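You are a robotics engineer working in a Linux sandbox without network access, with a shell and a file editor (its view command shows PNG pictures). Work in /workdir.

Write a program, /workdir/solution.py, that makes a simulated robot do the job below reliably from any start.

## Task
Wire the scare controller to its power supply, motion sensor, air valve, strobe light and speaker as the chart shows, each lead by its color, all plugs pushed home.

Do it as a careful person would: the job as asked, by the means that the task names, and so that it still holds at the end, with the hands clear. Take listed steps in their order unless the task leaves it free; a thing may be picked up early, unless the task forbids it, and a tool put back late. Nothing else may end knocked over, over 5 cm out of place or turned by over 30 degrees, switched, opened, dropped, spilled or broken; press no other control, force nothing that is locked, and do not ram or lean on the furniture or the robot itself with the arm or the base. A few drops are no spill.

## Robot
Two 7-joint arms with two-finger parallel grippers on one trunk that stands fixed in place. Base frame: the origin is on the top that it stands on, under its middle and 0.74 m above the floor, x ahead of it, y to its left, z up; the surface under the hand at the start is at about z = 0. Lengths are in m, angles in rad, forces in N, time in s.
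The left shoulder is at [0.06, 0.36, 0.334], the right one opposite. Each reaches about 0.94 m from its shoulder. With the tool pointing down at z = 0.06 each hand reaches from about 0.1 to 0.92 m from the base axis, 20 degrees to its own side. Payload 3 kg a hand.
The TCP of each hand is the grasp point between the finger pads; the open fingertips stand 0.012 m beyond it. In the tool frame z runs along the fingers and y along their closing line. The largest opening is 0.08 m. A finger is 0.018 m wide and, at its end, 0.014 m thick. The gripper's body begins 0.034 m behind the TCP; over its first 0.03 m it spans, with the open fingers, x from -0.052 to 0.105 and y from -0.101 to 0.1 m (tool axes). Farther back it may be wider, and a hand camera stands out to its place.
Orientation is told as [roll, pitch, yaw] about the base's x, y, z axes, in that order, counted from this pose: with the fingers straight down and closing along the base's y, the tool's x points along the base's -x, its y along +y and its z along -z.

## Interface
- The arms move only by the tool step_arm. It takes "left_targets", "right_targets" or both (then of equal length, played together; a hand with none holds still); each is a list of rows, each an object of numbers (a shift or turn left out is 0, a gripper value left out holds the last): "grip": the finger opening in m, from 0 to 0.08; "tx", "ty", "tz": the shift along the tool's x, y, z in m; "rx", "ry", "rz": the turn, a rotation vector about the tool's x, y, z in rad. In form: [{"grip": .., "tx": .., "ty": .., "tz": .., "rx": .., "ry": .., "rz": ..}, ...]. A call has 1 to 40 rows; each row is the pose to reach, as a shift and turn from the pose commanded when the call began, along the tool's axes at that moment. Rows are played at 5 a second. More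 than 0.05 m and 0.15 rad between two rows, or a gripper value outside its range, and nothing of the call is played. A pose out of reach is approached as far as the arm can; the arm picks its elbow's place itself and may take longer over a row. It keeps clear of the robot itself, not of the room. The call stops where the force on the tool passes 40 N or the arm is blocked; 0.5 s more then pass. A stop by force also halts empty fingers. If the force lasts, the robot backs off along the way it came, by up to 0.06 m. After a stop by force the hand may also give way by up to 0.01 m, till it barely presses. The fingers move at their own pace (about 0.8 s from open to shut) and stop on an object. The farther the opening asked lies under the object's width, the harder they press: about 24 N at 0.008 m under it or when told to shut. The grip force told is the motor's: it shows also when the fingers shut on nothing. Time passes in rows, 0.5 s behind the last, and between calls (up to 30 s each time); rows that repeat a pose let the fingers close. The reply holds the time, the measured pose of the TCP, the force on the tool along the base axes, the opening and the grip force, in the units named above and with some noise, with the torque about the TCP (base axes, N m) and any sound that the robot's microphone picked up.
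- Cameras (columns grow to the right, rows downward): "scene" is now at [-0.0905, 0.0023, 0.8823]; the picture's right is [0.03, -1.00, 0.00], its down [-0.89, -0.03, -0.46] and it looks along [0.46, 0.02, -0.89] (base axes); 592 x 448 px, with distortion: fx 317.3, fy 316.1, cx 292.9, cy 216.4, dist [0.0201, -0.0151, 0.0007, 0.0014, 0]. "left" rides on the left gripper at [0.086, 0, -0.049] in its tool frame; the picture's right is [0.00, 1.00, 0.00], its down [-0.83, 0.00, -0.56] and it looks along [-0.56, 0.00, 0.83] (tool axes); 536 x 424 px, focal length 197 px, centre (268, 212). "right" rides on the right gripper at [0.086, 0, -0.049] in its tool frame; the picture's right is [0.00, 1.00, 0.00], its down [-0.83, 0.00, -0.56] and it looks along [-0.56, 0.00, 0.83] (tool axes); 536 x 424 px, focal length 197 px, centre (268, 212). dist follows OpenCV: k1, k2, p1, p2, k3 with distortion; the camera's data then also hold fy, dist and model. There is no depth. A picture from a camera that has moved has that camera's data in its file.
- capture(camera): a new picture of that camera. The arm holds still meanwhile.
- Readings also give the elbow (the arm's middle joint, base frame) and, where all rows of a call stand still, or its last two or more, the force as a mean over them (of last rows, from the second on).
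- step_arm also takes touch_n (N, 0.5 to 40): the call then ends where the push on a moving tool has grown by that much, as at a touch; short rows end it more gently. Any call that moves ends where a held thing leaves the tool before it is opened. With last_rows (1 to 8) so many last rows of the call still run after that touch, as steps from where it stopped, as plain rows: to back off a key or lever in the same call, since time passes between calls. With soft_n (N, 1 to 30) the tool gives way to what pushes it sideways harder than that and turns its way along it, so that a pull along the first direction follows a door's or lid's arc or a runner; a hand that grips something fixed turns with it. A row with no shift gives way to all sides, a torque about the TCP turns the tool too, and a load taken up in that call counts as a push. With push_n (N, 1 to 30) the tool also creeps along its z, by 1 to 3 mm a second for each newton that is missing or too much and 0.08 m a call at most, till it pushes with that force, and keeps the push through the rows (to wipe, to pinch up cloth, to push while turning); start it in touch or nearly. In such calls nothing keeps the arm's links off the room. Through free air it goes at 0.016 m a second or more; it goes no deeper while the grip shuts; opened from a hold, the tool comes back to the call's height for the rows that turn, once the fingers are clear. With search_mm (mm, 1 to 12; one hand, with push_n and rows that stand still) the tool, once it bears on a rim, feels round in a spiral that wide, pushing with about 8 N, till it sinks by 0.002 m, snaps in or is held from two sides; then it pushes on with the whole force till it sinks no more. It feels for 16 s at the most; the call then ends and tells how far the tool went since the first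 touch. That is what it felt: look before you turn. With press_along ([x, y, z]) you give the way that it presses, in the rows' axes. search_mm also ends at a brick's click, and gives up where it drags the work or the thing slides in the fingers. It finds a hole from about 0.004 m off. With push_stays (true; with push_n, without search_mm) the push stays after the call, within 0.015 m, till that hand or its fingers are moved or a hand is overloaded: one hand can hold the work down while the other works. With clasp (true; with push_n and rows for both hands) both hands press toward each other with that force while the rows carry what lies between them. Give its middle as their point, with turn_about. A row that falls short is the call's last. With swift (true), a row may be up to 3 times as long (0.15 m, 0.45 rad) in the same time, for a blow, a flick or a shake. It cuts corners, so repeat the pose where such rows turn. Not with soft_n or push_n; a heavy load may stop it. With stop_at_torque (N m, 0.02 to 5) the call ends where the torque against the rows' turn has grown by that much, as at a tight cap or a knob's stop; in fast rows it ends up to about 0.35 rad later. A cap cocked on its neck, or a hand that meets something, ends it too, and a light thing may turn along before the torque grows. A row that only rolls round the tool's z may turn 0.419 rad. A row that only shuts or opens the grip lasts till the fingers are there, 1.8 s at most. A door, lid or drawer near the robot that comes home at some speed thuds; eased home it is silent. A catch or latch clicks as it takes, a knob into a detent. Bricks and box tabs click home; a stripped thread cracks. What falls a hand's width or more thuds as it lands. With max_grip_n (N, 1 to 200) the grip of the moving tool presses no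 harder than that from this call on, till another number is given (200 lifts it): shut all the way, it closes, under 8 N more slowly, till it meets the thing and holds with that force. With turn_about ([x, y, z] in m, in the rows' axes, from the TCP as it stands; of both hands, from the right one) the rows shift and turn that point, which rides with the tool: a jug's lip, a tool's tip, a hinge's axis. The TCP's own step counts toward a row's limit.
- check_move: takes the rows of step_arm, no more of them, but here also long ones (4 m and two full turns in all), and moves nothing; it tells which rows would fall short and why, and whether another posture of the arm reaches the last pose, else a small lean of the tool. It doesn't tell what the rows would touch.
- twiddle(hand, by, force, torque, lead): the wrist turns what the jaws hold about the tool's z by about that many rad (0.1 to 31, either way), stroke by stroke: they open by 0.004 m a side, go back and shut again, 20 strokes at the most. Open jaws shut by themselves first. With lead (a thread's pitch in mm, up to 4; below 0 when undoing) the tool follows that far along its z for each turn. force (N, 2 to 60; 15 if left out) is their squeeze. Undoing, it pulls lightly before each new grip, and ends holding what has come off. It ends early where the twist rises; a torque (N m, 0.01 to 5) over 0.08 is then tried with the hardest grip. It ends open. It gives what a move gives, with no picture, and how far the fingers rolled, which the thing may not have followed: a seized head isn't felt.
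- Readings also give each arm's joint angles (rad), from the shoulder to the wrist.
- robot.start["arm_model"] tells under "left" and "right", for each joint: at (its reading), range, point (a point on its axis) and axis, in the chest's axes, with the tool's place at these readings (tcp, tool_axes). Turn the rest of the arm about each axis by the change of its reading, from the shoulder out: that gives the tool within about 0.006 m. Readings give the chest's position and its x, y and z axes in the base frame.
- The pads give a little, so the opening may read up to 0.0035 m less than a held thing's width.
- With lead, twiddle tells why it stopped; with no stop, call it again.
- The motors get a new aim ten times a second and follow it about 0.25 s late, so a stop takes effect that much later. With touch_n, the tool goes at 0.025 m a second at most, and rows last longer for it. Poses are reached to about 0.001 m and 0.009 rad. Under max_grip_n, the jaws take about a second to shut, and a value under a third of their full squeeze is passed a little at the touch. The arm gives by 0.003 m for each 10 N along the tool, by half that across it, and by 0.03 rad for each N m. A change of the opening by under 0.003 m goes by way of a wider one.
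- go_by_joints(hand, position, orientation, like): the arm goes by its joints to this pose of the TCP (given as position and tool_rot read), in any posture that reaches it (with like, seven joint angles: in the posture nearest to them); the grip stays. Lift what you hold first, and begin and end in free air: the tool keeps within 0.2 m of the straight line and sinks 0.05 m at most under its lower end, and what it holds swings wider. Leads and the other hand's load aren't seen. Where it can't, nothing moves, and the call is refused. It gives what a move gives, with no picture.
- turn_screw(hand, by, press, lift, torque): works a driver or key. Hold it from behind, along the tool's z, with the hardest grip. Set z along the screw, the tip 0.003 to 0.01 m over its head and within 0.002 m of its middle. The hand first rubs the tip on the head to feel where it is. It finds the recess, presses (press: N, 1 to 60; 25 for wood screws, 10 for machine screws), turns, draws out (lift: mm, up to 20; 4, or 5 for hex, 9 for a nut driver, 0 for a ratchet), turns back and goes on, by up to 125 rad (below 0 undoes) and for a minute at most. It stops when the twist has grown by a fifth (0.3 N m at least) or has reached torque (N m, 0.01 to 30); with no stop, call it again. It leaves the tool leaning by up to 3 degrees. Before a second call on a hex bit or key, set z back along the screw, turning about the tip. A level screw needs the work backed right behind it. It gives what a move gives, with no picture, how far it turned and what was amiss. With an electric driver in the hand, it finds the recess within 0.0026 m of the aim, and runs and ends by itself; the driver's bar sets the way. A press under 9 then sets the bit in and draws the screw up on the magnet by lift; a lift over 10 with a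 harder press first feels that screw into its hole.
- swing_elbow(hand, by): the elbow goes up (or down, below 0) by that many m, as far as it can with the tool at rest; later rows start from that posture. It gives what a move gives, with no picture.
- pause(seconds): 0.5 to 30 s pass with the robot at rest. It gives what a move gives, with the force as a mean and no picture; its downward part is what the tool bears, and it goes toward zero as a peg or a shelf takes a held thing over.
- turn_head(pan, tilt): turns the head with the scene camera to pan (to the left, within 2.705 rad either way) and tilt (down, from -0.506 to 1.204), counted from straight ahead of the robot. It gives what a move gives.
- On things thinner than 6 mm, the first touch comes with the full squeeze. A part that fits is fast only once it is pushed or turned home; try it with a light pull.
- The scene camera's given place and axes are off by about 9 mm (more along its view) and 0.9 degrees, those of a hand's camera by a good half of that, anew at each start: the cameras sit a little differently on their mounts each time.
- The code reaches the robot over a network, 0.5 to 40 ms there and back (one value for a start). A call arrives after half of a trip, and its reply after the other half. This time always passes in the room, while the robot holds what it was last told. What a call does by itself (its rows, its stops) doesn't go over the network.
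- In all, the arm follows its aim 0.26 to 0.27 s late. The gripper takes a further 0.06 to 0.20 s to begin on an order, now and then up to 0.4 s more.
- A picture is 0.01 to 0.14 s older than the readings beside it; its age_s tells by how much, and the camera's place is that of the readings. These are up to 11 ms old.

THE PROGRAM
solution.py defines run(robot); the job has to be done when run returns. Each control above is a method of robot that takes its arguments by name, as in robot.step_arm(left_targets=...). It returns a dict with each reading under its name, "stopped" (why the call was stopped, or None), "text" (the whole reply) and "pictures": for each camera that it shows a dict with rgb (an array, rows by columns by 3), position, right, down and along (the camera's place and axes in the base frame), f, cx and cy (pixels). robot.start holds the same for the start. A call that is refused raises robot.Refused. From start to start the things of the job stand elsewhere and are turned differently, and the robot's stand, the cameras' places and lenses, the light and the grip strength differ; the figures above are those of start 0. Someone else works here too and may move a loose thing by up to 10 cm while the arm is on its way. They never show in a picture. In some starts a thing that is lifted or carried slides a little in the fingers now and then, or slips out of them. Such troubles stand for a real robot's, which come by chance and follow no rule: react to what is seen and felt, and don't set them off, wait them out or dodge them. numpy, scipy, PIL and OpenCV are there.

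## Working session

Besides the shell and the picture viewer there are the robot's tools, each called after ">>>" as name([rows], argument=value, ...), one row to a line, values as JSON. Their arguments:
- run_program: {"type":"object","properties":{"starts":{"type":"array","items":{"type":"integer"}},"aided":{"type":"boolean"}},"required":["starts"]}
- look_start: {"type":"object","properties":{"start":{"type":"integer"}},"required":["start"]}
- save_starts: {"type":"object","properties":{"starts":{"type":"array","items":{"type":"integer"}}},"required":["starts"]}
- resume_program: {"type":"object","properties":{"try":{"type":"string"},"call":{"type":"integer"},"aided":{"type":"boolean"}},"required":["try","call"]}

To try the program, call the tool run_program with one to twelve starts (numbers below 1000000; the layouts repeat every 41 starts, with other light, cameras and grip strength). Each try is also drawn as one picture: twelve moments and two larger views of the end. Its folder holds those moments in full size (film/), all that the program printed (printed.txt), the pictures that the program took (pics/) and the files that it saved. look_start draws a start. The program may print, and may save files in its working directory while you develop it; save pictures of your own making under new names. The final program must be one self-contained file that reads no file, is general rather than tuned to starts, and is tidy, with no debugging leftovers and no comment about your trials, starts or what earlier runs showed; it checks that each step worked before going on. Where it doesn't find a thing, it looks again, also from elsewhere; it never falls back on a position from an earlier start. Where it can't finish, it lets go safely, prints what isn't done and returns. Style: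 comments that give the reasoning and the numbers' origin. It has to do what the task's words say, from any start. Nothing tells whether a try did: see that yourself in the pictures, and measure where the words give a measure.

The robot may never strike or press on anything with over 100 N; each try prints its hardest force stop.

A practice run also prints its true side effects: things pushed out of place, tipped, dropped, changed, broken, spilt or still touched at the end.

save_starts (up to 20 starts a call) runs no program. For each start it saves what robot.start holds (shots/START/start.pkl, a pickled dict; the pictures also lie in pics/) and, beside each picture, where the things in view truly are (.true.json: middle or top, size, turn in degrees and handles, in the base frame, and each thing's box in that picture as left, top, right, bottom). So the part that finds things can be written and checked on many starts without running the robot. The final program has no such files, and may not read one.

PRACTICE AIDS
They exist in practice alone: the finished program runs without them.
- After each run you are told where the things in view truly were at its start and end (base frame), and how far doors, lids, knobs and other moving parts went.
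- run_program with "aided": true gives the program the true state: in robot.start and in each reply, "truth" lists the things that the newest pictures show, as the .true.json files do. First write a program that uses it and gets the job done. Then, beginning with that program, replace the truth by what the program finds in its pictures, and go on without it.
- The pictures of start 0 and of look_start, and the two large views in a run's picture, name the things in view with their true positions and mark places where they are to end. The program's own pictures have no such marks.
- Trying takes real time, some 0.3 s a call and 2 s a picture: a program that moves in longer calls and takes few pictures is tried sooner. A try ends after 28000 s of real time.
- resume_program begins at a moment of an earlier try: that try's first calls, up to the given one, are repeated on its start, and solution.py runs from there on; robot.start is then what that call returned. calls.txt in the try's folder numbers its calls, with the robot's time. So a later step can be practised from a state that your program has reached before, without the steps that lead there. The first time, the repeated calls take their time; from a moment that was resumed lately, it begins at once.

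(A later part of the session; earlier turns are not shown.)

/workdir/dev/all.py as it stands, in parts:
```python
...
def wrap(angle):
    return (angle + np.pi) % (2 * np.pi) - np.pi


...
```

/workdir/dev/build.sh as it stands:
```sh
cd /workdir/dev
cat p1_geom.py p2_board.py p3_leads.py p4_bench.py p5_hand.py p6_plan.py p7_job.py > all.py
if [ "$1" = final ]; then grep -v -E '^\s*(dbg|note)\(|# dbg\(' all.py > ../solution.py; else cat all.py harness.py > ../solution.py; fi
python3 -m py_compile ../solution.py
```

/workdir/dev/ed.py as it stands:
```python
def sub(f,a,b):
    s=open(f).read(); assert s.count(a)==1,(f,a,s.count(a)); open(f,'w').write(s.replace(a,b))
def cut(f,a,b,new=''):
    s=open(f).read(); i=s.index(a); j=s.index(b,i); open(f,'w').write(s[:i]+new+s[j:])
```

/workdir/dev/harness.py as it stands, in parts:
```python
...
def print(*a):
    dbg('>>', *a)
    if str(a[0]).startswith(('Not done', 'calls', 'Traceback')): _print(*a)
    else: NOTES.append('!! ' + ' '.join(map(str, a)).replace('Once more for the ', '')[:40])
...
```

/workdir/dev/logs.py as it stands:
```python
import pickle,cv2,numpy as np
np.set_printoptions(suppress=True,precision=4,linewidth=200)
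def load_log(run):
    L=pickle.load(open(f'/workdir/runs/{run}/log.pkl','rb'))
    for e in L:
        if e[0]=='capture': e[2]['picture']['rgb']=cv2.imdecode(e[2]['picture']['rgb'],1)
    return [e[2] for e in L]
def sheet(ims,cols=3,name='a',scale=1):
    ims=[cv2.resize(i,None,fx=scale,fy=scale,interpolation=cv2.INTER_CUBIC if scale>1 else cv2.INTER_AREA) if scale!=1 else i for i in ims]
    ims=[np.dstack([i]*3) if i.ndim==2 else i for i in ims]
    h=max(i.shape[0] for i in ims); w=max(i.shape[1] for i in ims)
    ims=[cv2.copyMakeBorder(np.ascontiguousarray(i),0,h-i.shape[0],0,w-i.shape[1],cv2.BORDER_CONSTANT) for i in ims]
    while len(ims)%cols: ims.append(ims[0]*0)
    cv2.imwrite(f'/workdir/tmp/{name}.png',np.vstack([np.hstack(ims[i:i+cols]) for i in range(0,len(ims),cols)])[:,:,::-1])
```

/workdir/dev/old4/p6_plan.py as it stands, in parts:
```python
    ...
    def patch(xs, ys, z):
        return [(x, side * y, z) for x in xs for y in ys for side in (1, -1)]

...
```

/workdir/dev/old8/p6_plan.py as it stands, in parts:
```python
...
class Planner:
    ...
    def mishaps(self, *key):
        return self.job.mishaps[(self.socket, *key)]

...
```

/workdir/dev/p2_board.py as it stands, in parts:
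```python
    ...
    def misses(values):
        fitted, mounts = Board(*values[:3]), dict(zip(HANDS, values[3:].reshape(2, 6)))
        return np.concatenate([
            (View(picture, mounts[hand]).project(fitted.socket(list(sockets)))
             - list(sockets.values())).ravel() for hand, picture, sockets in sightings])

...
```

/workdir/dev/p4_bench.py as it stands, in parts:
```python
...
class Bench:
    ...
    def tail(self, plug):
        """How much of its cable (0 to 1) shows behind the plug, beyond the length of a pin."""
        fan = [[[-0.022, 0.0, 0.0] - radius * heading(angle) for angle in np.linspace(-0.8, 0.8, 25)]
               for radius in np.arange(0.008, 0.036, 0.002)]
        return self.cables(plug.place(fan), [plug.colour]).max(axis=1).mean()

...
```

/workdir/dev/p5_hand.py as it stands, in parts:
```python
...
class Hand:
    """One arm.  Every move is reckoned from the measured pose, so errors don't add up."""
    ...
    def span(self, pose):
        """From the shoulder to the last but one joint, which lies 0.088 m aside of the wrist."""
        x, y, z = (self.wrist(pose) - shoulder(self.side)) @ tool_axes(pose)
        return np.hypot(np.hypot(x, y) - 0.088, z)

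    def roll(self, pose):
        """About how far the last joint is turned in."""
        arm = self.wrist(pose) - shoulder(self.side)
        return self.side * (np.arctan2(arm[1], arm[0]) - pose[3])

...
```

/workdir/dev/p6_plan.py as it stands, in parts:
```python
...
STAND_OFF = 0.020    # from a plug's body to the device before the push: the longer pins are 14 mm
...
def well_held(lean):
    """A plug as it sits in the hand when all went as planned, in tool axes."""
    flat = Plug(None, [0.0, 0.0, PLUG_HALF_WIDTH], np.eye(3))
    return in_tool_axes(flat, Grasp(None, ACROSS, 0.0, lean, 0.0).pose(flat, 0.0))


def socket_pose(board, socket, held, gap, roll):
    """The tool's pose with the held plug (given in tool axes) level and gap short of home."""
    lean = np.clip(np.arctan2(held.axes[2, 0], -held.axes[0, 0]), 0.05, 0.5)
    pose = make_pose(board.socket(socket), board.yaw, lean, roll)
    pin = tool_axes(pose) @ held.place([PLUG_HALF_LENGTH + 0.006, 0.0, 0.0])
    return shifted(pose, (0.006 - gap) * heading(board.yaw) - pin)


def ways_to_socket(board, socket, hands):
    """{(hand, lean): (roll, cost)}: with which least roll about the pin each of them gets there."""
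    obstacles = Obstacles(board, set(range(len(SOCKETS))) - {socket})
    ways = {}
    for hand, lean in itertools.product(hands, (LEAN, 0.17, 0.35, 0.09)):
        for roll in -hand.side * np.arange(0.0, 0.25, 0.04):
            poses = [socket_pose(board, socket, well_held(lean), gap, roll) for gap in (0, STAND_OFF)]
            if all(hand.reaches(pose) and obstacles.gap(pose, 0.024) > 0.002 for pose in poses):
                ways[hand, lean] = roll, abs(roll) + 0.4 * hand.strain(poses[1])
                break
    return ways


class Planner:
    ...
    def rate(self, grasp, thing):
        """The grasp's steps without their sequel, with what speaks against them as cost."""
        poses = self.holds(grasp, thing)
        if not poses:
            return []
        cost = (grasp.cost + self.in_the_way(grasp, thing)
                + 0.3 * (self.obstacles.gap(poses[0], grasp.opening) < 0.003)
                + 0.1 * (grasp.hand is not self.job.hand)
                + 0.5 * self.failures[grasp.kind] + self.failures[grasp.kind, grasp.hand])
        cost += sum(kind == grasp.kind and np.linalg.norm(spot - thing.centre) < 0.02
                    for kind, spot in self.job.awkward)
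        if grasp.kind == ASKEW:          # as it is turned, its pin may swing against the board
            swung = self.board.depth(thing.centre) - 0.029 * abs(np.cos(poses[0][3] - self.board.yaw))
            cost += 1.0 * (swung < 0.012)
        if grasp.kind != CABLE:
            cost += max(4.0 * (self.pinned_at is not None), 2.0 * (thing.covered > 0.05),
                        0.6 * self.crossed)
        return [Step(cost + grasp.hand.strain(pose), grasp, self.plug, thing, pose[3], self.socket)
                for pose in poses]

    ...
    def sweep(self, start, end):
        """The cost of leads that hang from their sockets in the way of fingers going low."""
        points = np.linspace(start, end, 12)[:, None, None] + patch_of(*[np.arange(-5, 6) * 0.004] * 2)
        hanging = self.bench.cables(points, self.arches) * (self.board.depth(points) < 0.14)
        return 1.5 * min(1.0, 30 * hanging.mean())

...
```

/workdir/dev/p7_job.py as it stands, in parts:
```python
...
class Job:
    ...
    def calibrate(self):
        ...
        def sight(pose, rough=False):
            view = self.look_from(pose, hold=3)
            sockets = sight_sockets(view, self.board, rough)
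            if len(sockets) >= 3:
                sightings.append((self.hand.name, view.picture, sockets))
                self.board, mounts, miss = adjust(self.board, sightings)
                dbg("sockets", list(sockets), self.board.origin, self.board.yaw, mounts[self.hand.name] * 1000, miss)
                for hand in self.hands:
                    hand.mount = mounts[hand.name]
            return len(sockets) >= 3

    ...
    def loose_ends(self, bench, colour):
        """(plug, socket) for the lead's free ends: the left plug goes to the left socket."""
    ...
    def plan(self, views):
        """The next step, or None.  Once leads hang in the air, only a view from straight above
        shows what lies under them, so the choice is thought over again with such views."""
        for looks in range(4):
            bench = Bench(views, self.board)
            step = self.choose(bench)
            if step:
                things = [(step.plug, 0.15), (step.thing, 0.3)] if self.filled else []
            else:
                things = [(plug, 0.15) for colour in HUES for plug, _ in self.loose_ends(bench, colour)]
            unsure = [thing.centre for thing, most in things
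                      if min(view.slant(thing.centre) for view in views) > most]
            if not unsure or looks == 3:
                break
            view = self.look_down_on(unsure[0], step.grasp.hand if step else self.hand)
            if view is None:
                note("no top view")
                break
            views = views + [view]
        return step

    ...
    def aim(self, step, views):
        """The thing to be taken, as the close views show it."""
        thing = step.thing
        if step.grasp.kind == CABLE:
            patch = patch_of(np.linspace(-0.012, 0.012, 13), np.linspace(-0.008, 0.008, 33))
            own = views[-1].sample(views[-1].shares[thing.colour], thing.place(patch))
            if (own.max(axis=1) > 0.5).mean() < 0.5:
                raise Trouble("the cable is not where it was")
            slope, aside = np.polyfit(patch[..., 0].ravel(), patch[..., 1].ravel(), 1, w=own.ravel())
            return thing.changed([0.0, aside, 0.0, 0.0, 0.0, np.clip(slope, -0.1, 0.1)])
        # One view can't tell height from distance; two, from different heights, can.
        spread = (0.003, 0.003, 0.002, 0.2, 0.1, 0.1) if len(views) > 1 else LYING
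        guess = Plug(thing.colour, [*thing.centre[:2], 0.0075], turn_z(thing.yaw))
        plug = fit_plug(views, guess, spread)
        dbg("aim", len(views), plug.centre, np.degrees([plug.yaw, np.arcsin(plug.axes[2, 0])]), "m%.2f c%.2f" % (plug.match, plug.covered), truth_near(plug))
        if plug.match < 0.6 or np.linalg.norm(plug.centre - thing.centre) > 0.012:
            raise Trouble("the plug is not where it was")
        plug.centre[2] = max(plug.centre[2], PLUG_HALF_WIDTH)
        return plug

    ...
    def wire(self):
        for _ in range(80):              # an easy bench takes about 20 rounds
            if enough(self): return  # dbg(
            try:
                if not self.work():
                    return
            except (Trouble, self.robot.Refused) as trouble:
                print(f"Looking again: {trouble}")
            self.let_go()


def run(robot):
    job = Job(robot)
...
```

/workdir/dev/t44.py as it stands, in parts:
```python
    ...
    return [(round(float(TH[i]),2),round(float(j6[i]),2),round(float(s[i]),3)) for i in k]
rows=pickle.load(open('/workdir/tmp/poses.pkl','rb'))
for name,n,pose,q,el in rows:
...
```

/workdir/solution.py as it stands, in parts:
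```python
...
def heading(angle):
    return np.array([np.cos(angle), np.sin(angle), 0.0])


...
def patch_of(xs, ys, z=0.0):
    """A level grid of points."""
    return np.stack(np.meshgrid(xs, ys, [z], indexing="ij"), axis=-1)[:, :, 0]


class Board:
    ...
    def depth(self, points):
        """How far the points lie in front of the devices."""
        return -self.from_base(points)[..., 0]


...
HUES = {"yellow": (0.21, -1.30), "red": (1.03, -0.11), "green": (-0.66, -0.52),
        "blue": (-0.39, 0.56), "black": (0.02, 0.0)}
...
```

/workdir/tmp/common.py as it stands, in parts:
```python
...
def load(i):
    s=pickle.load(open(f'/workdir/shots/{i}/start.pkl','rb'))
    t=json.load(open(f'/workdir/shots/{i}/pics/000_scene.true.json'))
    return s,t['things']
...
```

```bash
cd /workdir/dev; cat > t47.py <<'E'
from lib import *
import pickle
class J: robot=None
H={'left':Hand(J,'left',1),'right':Hand(J,'right',-1)}
rows=pickle.load(open('/workdir/tmp/poses.pkl','rb'))
for name,n,pose,q,el in rows:
    h=H[n]
    if pose[2]<0.06:
        r=h.roll(pose); j7=-h.side*q[6]
        if j7>2.0 and wrap(r)<-1.75 or (n=='left' and el[1]>0.40): print(name[-7:],n,pose[:5].round(2),'span %.3f roll %.2f out %.2f'%(h.span(pose),wrap(r),h.side*el[1]-0.36),el.round(2))
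E
python3 t47.py; grep -h -A1 "^== step.*green 9 across r in" /workdir/runs/020_start33/log.txt | cut -c1-220
```

```text
start22 right [ 0.31  0.08  0.05 -0.64  0.26] span 0.431 roll -1.80 out -0.20 [ 0.12 -0.16  0.58]
start22 left [ 0.32 -0.14  0.05  1.88  0.26] span 0.538 roll -3.00 out -0.14 [0.31 0.22 0.49]
start23 right [ 0.27  0.13  0.05 -0.53  0.26] span 0.459 roll -1.79 out -0.21 [ 0.12 -0.15  0.57]
== step 633.4 green 9 across r in 1.16
Grasp(hand=<<run_path>.Hand object at 0x7f480e396ad0>, kind='across', turn=0.0, lean=0.35, opening=0.024, low=0.0045, offset=(0.0, 0.002), cost=0.3299999999999999) -0.7086192554745505 0.0
--
== step 699.8 green 9 across r in 0.29
Grasp(hand=<<run_path>.Hand object at 0x7f480e396ad0>, kind='across', turn=0.0, lean=0.17, opening=0.028, low=0.0015, offset=(0.0, 0.0), cost=0.09) -0.5494049786213724 0.0
--
== step 752.3 green 9 across r in 0.7
Grasp(hand=<<run_path>.Hand object at 0x7f480e396ad0>, kind='across', turn=0.0, lean=0.26, opening=0.028, low=0.0015, offset=(0.0, 0.0), cost=0.0) -0.583577587026662 0.0
--
== step 839.6 green 9 across r in 1.12
Grasp(hand=<<run_path>.Hand object at 0x7f480e396ad0>, kind='across', turn=0.0, lean=0.17, opening=0.028, low=0.0045, offset=(0.0, 0.0), cost=0.26999999999999996) 4.565409684198051 0.0
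```

```bash
cd /workdir/runs; cat 01[89]_*/log.txt 02[01]_*/log.txt | grep "^>>" | sed -E 's/Once more for the [a-z]+ lead: //; s/[0-9.]+/N/g' | grep -v -E "calls|Not done" | cut -c1-130 | sort | uniq -c | sort -rn; cat 01[89]_*/log.txt 02[01]_*/log.txt | grep -o -E "heard:.*" | sed -E 's/[0-9.]+/N/g' | cut -c1-60 | sort | uniq -c | sort -rn | head; cd /workdir/dev; bash build.sh final; awk 'length>100{print FILENAME":"FNR": "length}' ../solution.py; cat p2_board.py
```

```text
     43 >> All ten plugs sit where the chart shows them, and each was pressed homeN
     31 >> a finger landed on something
     26 >> it snagged on something
     22 >> the arm can't make that move
     19 >> the fingers shut to N m
      4 >> another lead hangs over the plug
      3 >> Looking again: a finger landed on something
      2 >> the plug has tipped too far in the fingers
      1 >> the plug has slipped from the fingers
      1 >> the plug did not go in
      1 >> the cable is not where it was
      1 >> stopped in row N (right hand): the held thing left the tool; the commanded pose is now the measured one
      1 >> stopped in row N (right hand): the arm was blocked (arm near the robot's body); the commanded pose is now the measured one
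      1 >> stopped in row N (left hand): the held thing left the tool; the commanded pose is now the measured one
      1 >> a pose is out of reach
      1 >> Looking again: stopped in row N (right hand): the arm was blocked (forearm on something outside); the commanded pose is now the
    469 heard: snap 
      1 heard: thud J [N, -N, N, N, N, N, N]
      1 heard: thud 
      1 heard: pop J [N, -N, N, N, N, N, N]
      1 heard: pop 
../solution.py:549: 101
../solution.py:939: 102
../solution.py:1022: 102
../solution.py:1167: 103
../solution.py:1423: 104
../solution.py:1443: 101


# ---------------------------------------------------------------- finding the board
def is_orange(rgb):
    """The controller's paint, by colour ratios so that brightness doesn't matter."""
    red, green, blue = np.moveaxis(rgb.astype(np.float32) + 4, -1, 0)
    return (red > 1.65 * green) & (red < 4.0 * green) & (blue < 0.64 * green)


def rough_board(view):
    """The board to about 0.02 m, from the controller's outline; None if it isn't seen whole."""
    mask = is_orange(view.rgb).astype(np.uint8)
    for operation in (cv2.MORPH_CLOSE, cv2.MORPH_OPEN):      # lettering out, thin things out
        mask = cv2.morphologyEx(mask, operation, np.ones((5, 5)))
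    count, labels, stats, centres = cv2.connectedComponentsWithStats(mask)
    if count < 2:
        return None
    largest = 1 + np.argmax(stats[1:, cv2.CC_STAT_AREA])
    mask = (labels == largest).astype(np.float32)

    def mismatch(place):
        drawn = np.zeros(mask.shape, np.uint8)
        corners = view.project(Board(*place).to_base(box_corners(CONTROLLER)))
        cv2.fillConvexPoly(drawn, cv2.convexHull(np.round(corners * 16).astype(np.int32)), 255,
                           cv2.LINE_AA, 4)
        return np.abs(drawn / 255 - mask).sum() / mask.sum()

    middle = view.on_level(centres[largest], np.mean(CONTROLLER[2]))
    guess = np.array([middle[0] - np.mean(CONTROLLER[0]), middle[1], 0.0])
    simplex = np.vstack([guess, guess + np.diag([0.01, 0.01, 0.05])])
    best = minimize(mismatch, guess, method="Nelder-Mead",
                    options=dict(initial_simplex=simplex, xatol=3e-4, fatol=1e-3))
    return Board(*best.x) if best.fun < 0.3 else None


def round_marks(view, board):
    """Centres (board y, z) of the socket-like marks on the devices' front faces.

    A socket is a dark disc with a metal ring.  The faces are drawn flat, and a place counts
    where the grey values within 11 mm depend on little else than the distance from it.
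    """
    cell = 0.0005
    z, y = np.meshgrid(np.arange(0.0, 0.085, cell), np.arange(-0.44, 0.34, cell), indexing="ij")
    points = board.to_base(np.stack([0 * y, y, z], axis=-1))
    face = view.sample(view.rgb.astype(np.float32).mean(axis=2), points)
    seen = view.sample(np.ones(view.rgb.shape[:2], np.float32), points)
    radius = np.hypot(*np.mgrid[-22:23, -22:23])
    whole = (radius <= 22).astype(np.float32)
    mean = cv2.filter2D(face, -1, whole / whole.sum())
    spread = cv2.filter2D(face * face, -1, whole / whole.sum()) - mean ** 2
    explained = np.zeros_like(face)
    for inner in np.arange(0, 22, 1.375):
        ring = ((radius >= inner) & (radius < inner + 1.375)).astype(np.float32)
        explained += (cv2.filter2D(face, -1, ring / ring.sum()) - mean) ** 2 * ring.sum()
    score = explained / whole.sum() / (spread + 4.0)         # 4: the variance of the grain
    score[cv2.erode(seen, whole.astype(np.uint8)) < 1] = 0
    marks = []
    for row, column in np.argwhere((score > 0.5) & (score == cv2.dilate(score, np.ones((21, 21))))):
        near = np.s_[max(row - 2, 0):row + 3, max(column - 2, 0):column + 3]
        weight = np.maximum(score[near] - 0.85 * score[row, column], 0)
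        marks.append([np.average(y[near], weights=weight), np.average(z[near], weights=weight)])
    return np.array(marks).reshape(-1, 2)


def sight_sockets(view, board, rough):
    """{socket: its pixel}.  With a rough board, the controller's row of five is searched for."""
    marks = round_marks(view, board)
    found = {}
    if rough:
        for first, last in itertools.permutations(marks, 2):
            if 0.13 < first[0] - last[0] < 0.23 and abs(first[1] - last[1]) < 0.015:
                gaps = np.linalg.norm(np.linspace(first, last, 5)[:, None] - marks, axis=2)
                if gaps.min(axis=1).max() < 0.003 and abs(first[0] + last[0]) < 0.08:
                    found = dict(zip(range(2, 7), marks[gaps.argmin(axis=1)]))
    elif len(marks):
        for socket, y in enumerate(SOCKET_Y):
            gaps = np.linalg.norm(marks - [y, SOCKET_Z], axis=1)
            if gaps.min() < 0.012:
                found[socket] = marks[gaps.argmin()]
    return {socket: view.project(board.to_base([0.0, *mark])) for socket, mark in found.items()}


def adjust(board, sightings):
    """The board and both cameras' mounts that explain all (hand, picture, sockets) best.

    Gives the board, {hand: mount} and the typical miss in pixels.
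    """
    def misses(values):
        fitted, mounts = Board(*values[:3]), dict(zip(HANDS, values[3:].reshape(2, 6)))
        return np.concatenate([
            (View(picture, mounts[hand]).project(fitted.socket(list(sockets)))
             - list(sockets.values())).ravel() for hand, picture, sockets in sightings])

    # Pixels are good to about 0.4; a mount is off by some 6 mm and half a degree.
    spread = np.tile([0.006] * 3 + [0.01] * 3, 2)
    start = np.r_[board.origin[:2], board.yaw, np.zeros(12)]
    best = least_squares(lambda values: np.r_[misses(values) / 0.4, values[3:] / spread], start,
                         loss="soft_l1", f_scale=2.0, x_scale=0.01).x
    return Board(*best[:3]), dict(zip(HANDS, best[3:].reshape(2, 6))), np.median(abs(misses(best)))
```

```bash
cd /workdir/dev; cat > e4.py <<'E'
from ed import *
sub('p2_board.py','''    """The board and both cameras' mounts that explain all (hand, picture, sockets) best.

    Gives the board, {hand: mount} and the typical miss in pixels.
    """
''','''    """The board and {hand: its camera's mount} that explain all (hand, picture, sockets) best."""
''')
sub('p2_board.py',', np.median(abs(misses(best)))','')
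sub('p7_job.py','self.board, mounts, miss = adjust','self.board, mounts = adjust')
sub('p7_job.py',' * 1000, miss)',' * 1000)')
sub('p4_bench.py','''        fan = [[[-0.022, 0.0, 0.0] - radius * heading(angle) for angle in np.linspace(-0.8, 0.8, 25)]
               for radius in np.arange(0.008, 0.036, 0.002)]
''','''        ways = np.array([heading(angle) for angle in np.linspace(-0.8, 0.8, 25)])
        fan = [[-0.022, 0.0, 0.0] - radius * ways for radius in np.arange(0.008, 0.036, 0.002)]
''')
sub('p6_plan.py','''            poses = [socket_pose(board, socket, well_held(lean), gap, roll) for gap in (0, STAND_OFF)]
''','''            poses = [socket_pose(board, socket, well_held(lean), gap, roll)
                     for gap in (0.0, STAND_OFF)]
''')
sub('p6_plan.py','''            swung = self.board.depth(thing.centre) - 0.029 * abs(np.cos(poses[0][3] - self.board.yaw))
            cost += 1.0 * (swung < 0.012)
''','''            swing = 0.029 * abs(np.cos(poses[0][3] - self.board.yaw))
            cost += 1.0 * (self.board.depth(thing.centre) - swing < 0.012)
''')
sub('p6_plan.py','''        points = np.linspace(start, end, 12)[:, None, None] + patch_of(*[np.arange(-5, 6) * 0.004] * 2)
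''','''        fingers = np.linspace(-0.02, 0.02, 11)
        points = np.linspace(start, end, 12)[:, None, None] + patch_of(fingers, fingers)
''')
sub('p7_job.py','''                things = [(plug, 0.15) for colour in HUES for plug, _ in self.loose_ends(bench, colour)]
''','''                things = [(plug, 0.15) for colour in HUES
                          for plug, _ in self.loose_ends(bench, colour)]
''')
sub('p7_job.py','''            slope, aside = np.polyfit(patch[..., 0].ravel(), patch[..., 1].ravel(), 1, w=own.ravel())
''','''            along, across, _ = patch.reshape(-1, 3).T
            slope, aside = np.polyfit(along, across, 1, w=own.ravel())
''')
sub('p7_job.py','''                print(f"Looking again: {trouble}")
''','''                print(f"Looking again: {trouble}")
            except (ValueError, cv2.error) as error:         # a fit had too little to go on
                print(f"Looking again, from elsewhere: {error}")
                self.mishaps["look"] += 1
''')
E
python3 e4.py; bash build.sh final; awk 'length>100{print FILENAME":"FNR": "length}' ../solution.py; python3 -m pyflakes ../solution.py 2>&1 | head; grep -n -E "dbg|note\(|truth|enough|open\(" ../solution.py; wc -l ../solution.py; sed -n '/    def take(self/,/    def try_carry/p;/    def work(self/,$p' ../solution.py
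```

```text
python3.13: No module named pyflakes
652:        """The shift that gives the wrist enough room beside the other arm's shoulder."""
996:            # cable is still high enough to be taken over another that lies flat.
1492:            # A finger stands on another cable; this one may lie high enough all the same.
1511:        """Move with the lead in hand, slowly enough to stop when it snags on another; tells
1729 ../solution.py
    def take(self, step):
        """Come straight down on the thing, looking twice, and shut.  Gives it in tool axes."""
        hand, grasp, thing = self.hand, step.grasp, step.thing
        pose = grasp.pose(thing, step.yaw)
        views, route = [], [at_height(pose, 0.13)]
        for height in (0.09, 0.032):
            hand.move(*route, shifted(pose, [0.0, 0.0, height]), grip=grasp.opening, hold=2)
            views.append(hand.look())
            thing = self.aim(step, views)
            pose, route = grasp.pose(thing, step.yaw), []
        hand.move(shifted(pose, [0.0, 0.0, 0.017]))
        # A cable or a plug's ends give the fingers only 3 or 4 mm to hold: these go by touch.
        deeper = 0.002 if grasp.kind in (ALONG, CABLE) else 0.0
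        above = hand.lower(shifted(pose, [0.0, 0.0, -deeper]), 3.0) - deeper
        least, most = HELD_WIDTH[grasp.kind]
        if grasp.kind == CABLE and 0.0025 < above < 0.005:
            # A finger stands on another cable; this one may lie high enough all the same.
            hand.move(shifted(hand.pose, [0.0, 0.0, 0.0005]))
        elif above > 0.003:
            raise Trouble("a finger landed on something")
        if grasp.kind == CABLE and np.linalg.norm(thing.centre - step.plug.centre) < 0.04:
            most = 0.016                 # the sleeve will do as well
        self.felt.clear()
        hand.grip(0.0)
        held = in_tool_axes(thing, hand.pose)
        # Turning between the pads, a plug may wedge against the board: the hand gives way.
        force = hand.read("ft_force")
        if np.linalg.norm(force[:2]) > SNAG_N:
            hand.try_move(shifted(hand.pose, 0.001 * np.r_[np.clip(force[:2], -15, 15), 2.0]))
        if not least < hand.width < most:
            raise Trouble(f"the fingers shut to {hand.width:.4f} m")
        self.taken_at = hand.pose
        return held

    def try_carry(self, step, *waypoints, **options):
    def work(self):
        """One look at the bench and what follows from it; tells whether anything is left to do."""
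        views = self.survey()
        doubtful = [socket for socket in self.tried - self.felt if self.mishaps[socket, "doubt"] < 3
                    and shows_seated(views, self.board, socket, self.colour_of(socket))
                    != (socket in self.filled)]
        self.mishaps.update((socket, "doubt") for socket in doubtful)
        if not doubtful and self.filled != ALL_SOCKETS and self.mishaps["look"] < 6:
            step = self.plan(views)
            if step:
                self.carry_out(step)
            else:
                self.mishaps["look"] += 1
            return True
        # Each hand begins at the far end, so that the other is needed only for the last few.
        sockets = doubtful or [s for s in self.filled - self.felt if self.mishaps[s, "press"] < 3]
        sockets.sort(reverse=self.hand.side > 0)
        for socket in sockets:
            self.press_home(socket)
        return bool(sockets)

    def wire(self):
        for _ in range(80):              # an easy bench takes about 20 rounds
            try:
                if not self.work():
                    return
            except (Trouble, self.robot.Refused) as trouble:
                print(f"Looking again: {trouble}")
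            except (ValueError, cv2.error) as error:         # a fit had too little to go on
                print(f"Looking again, from elsewhere: {error}")
                self.mishaps["look"] += 1
            self.let_go()


def run(robot):
    job = Job(robot)
    try:
        job.find_board()
        job.calibrate()
        job.wire()
    except (Trouble, robot.Refused) as trouble:
        print(f"Stopped: {trouble}")
    try:
        if job.hand:
            job.let_go()
            job.park(job.hand)
    except (Trouble, robot.Refused) as trouble:
        print(f"The arm could not be parked: {trouble}")
    if job.wiring is None:
        print("Not done: no lead has been plugged in.")
        return
    for socket in sorted(ALL_SOCKETS - (job.filled & job.felt)):
        state = "has not been pressed home" if socket in job.filled else "is not plugged in"
        print(f"Not done: the {job.colour_of(socket)} plug for socket {socket + 1} "
              f"from the left {state}.")
    if job.filled & job.felt == ALL_SOCKETS:
        print("All ten plugs sit where the chart shows them, and each was pressed home.")
```

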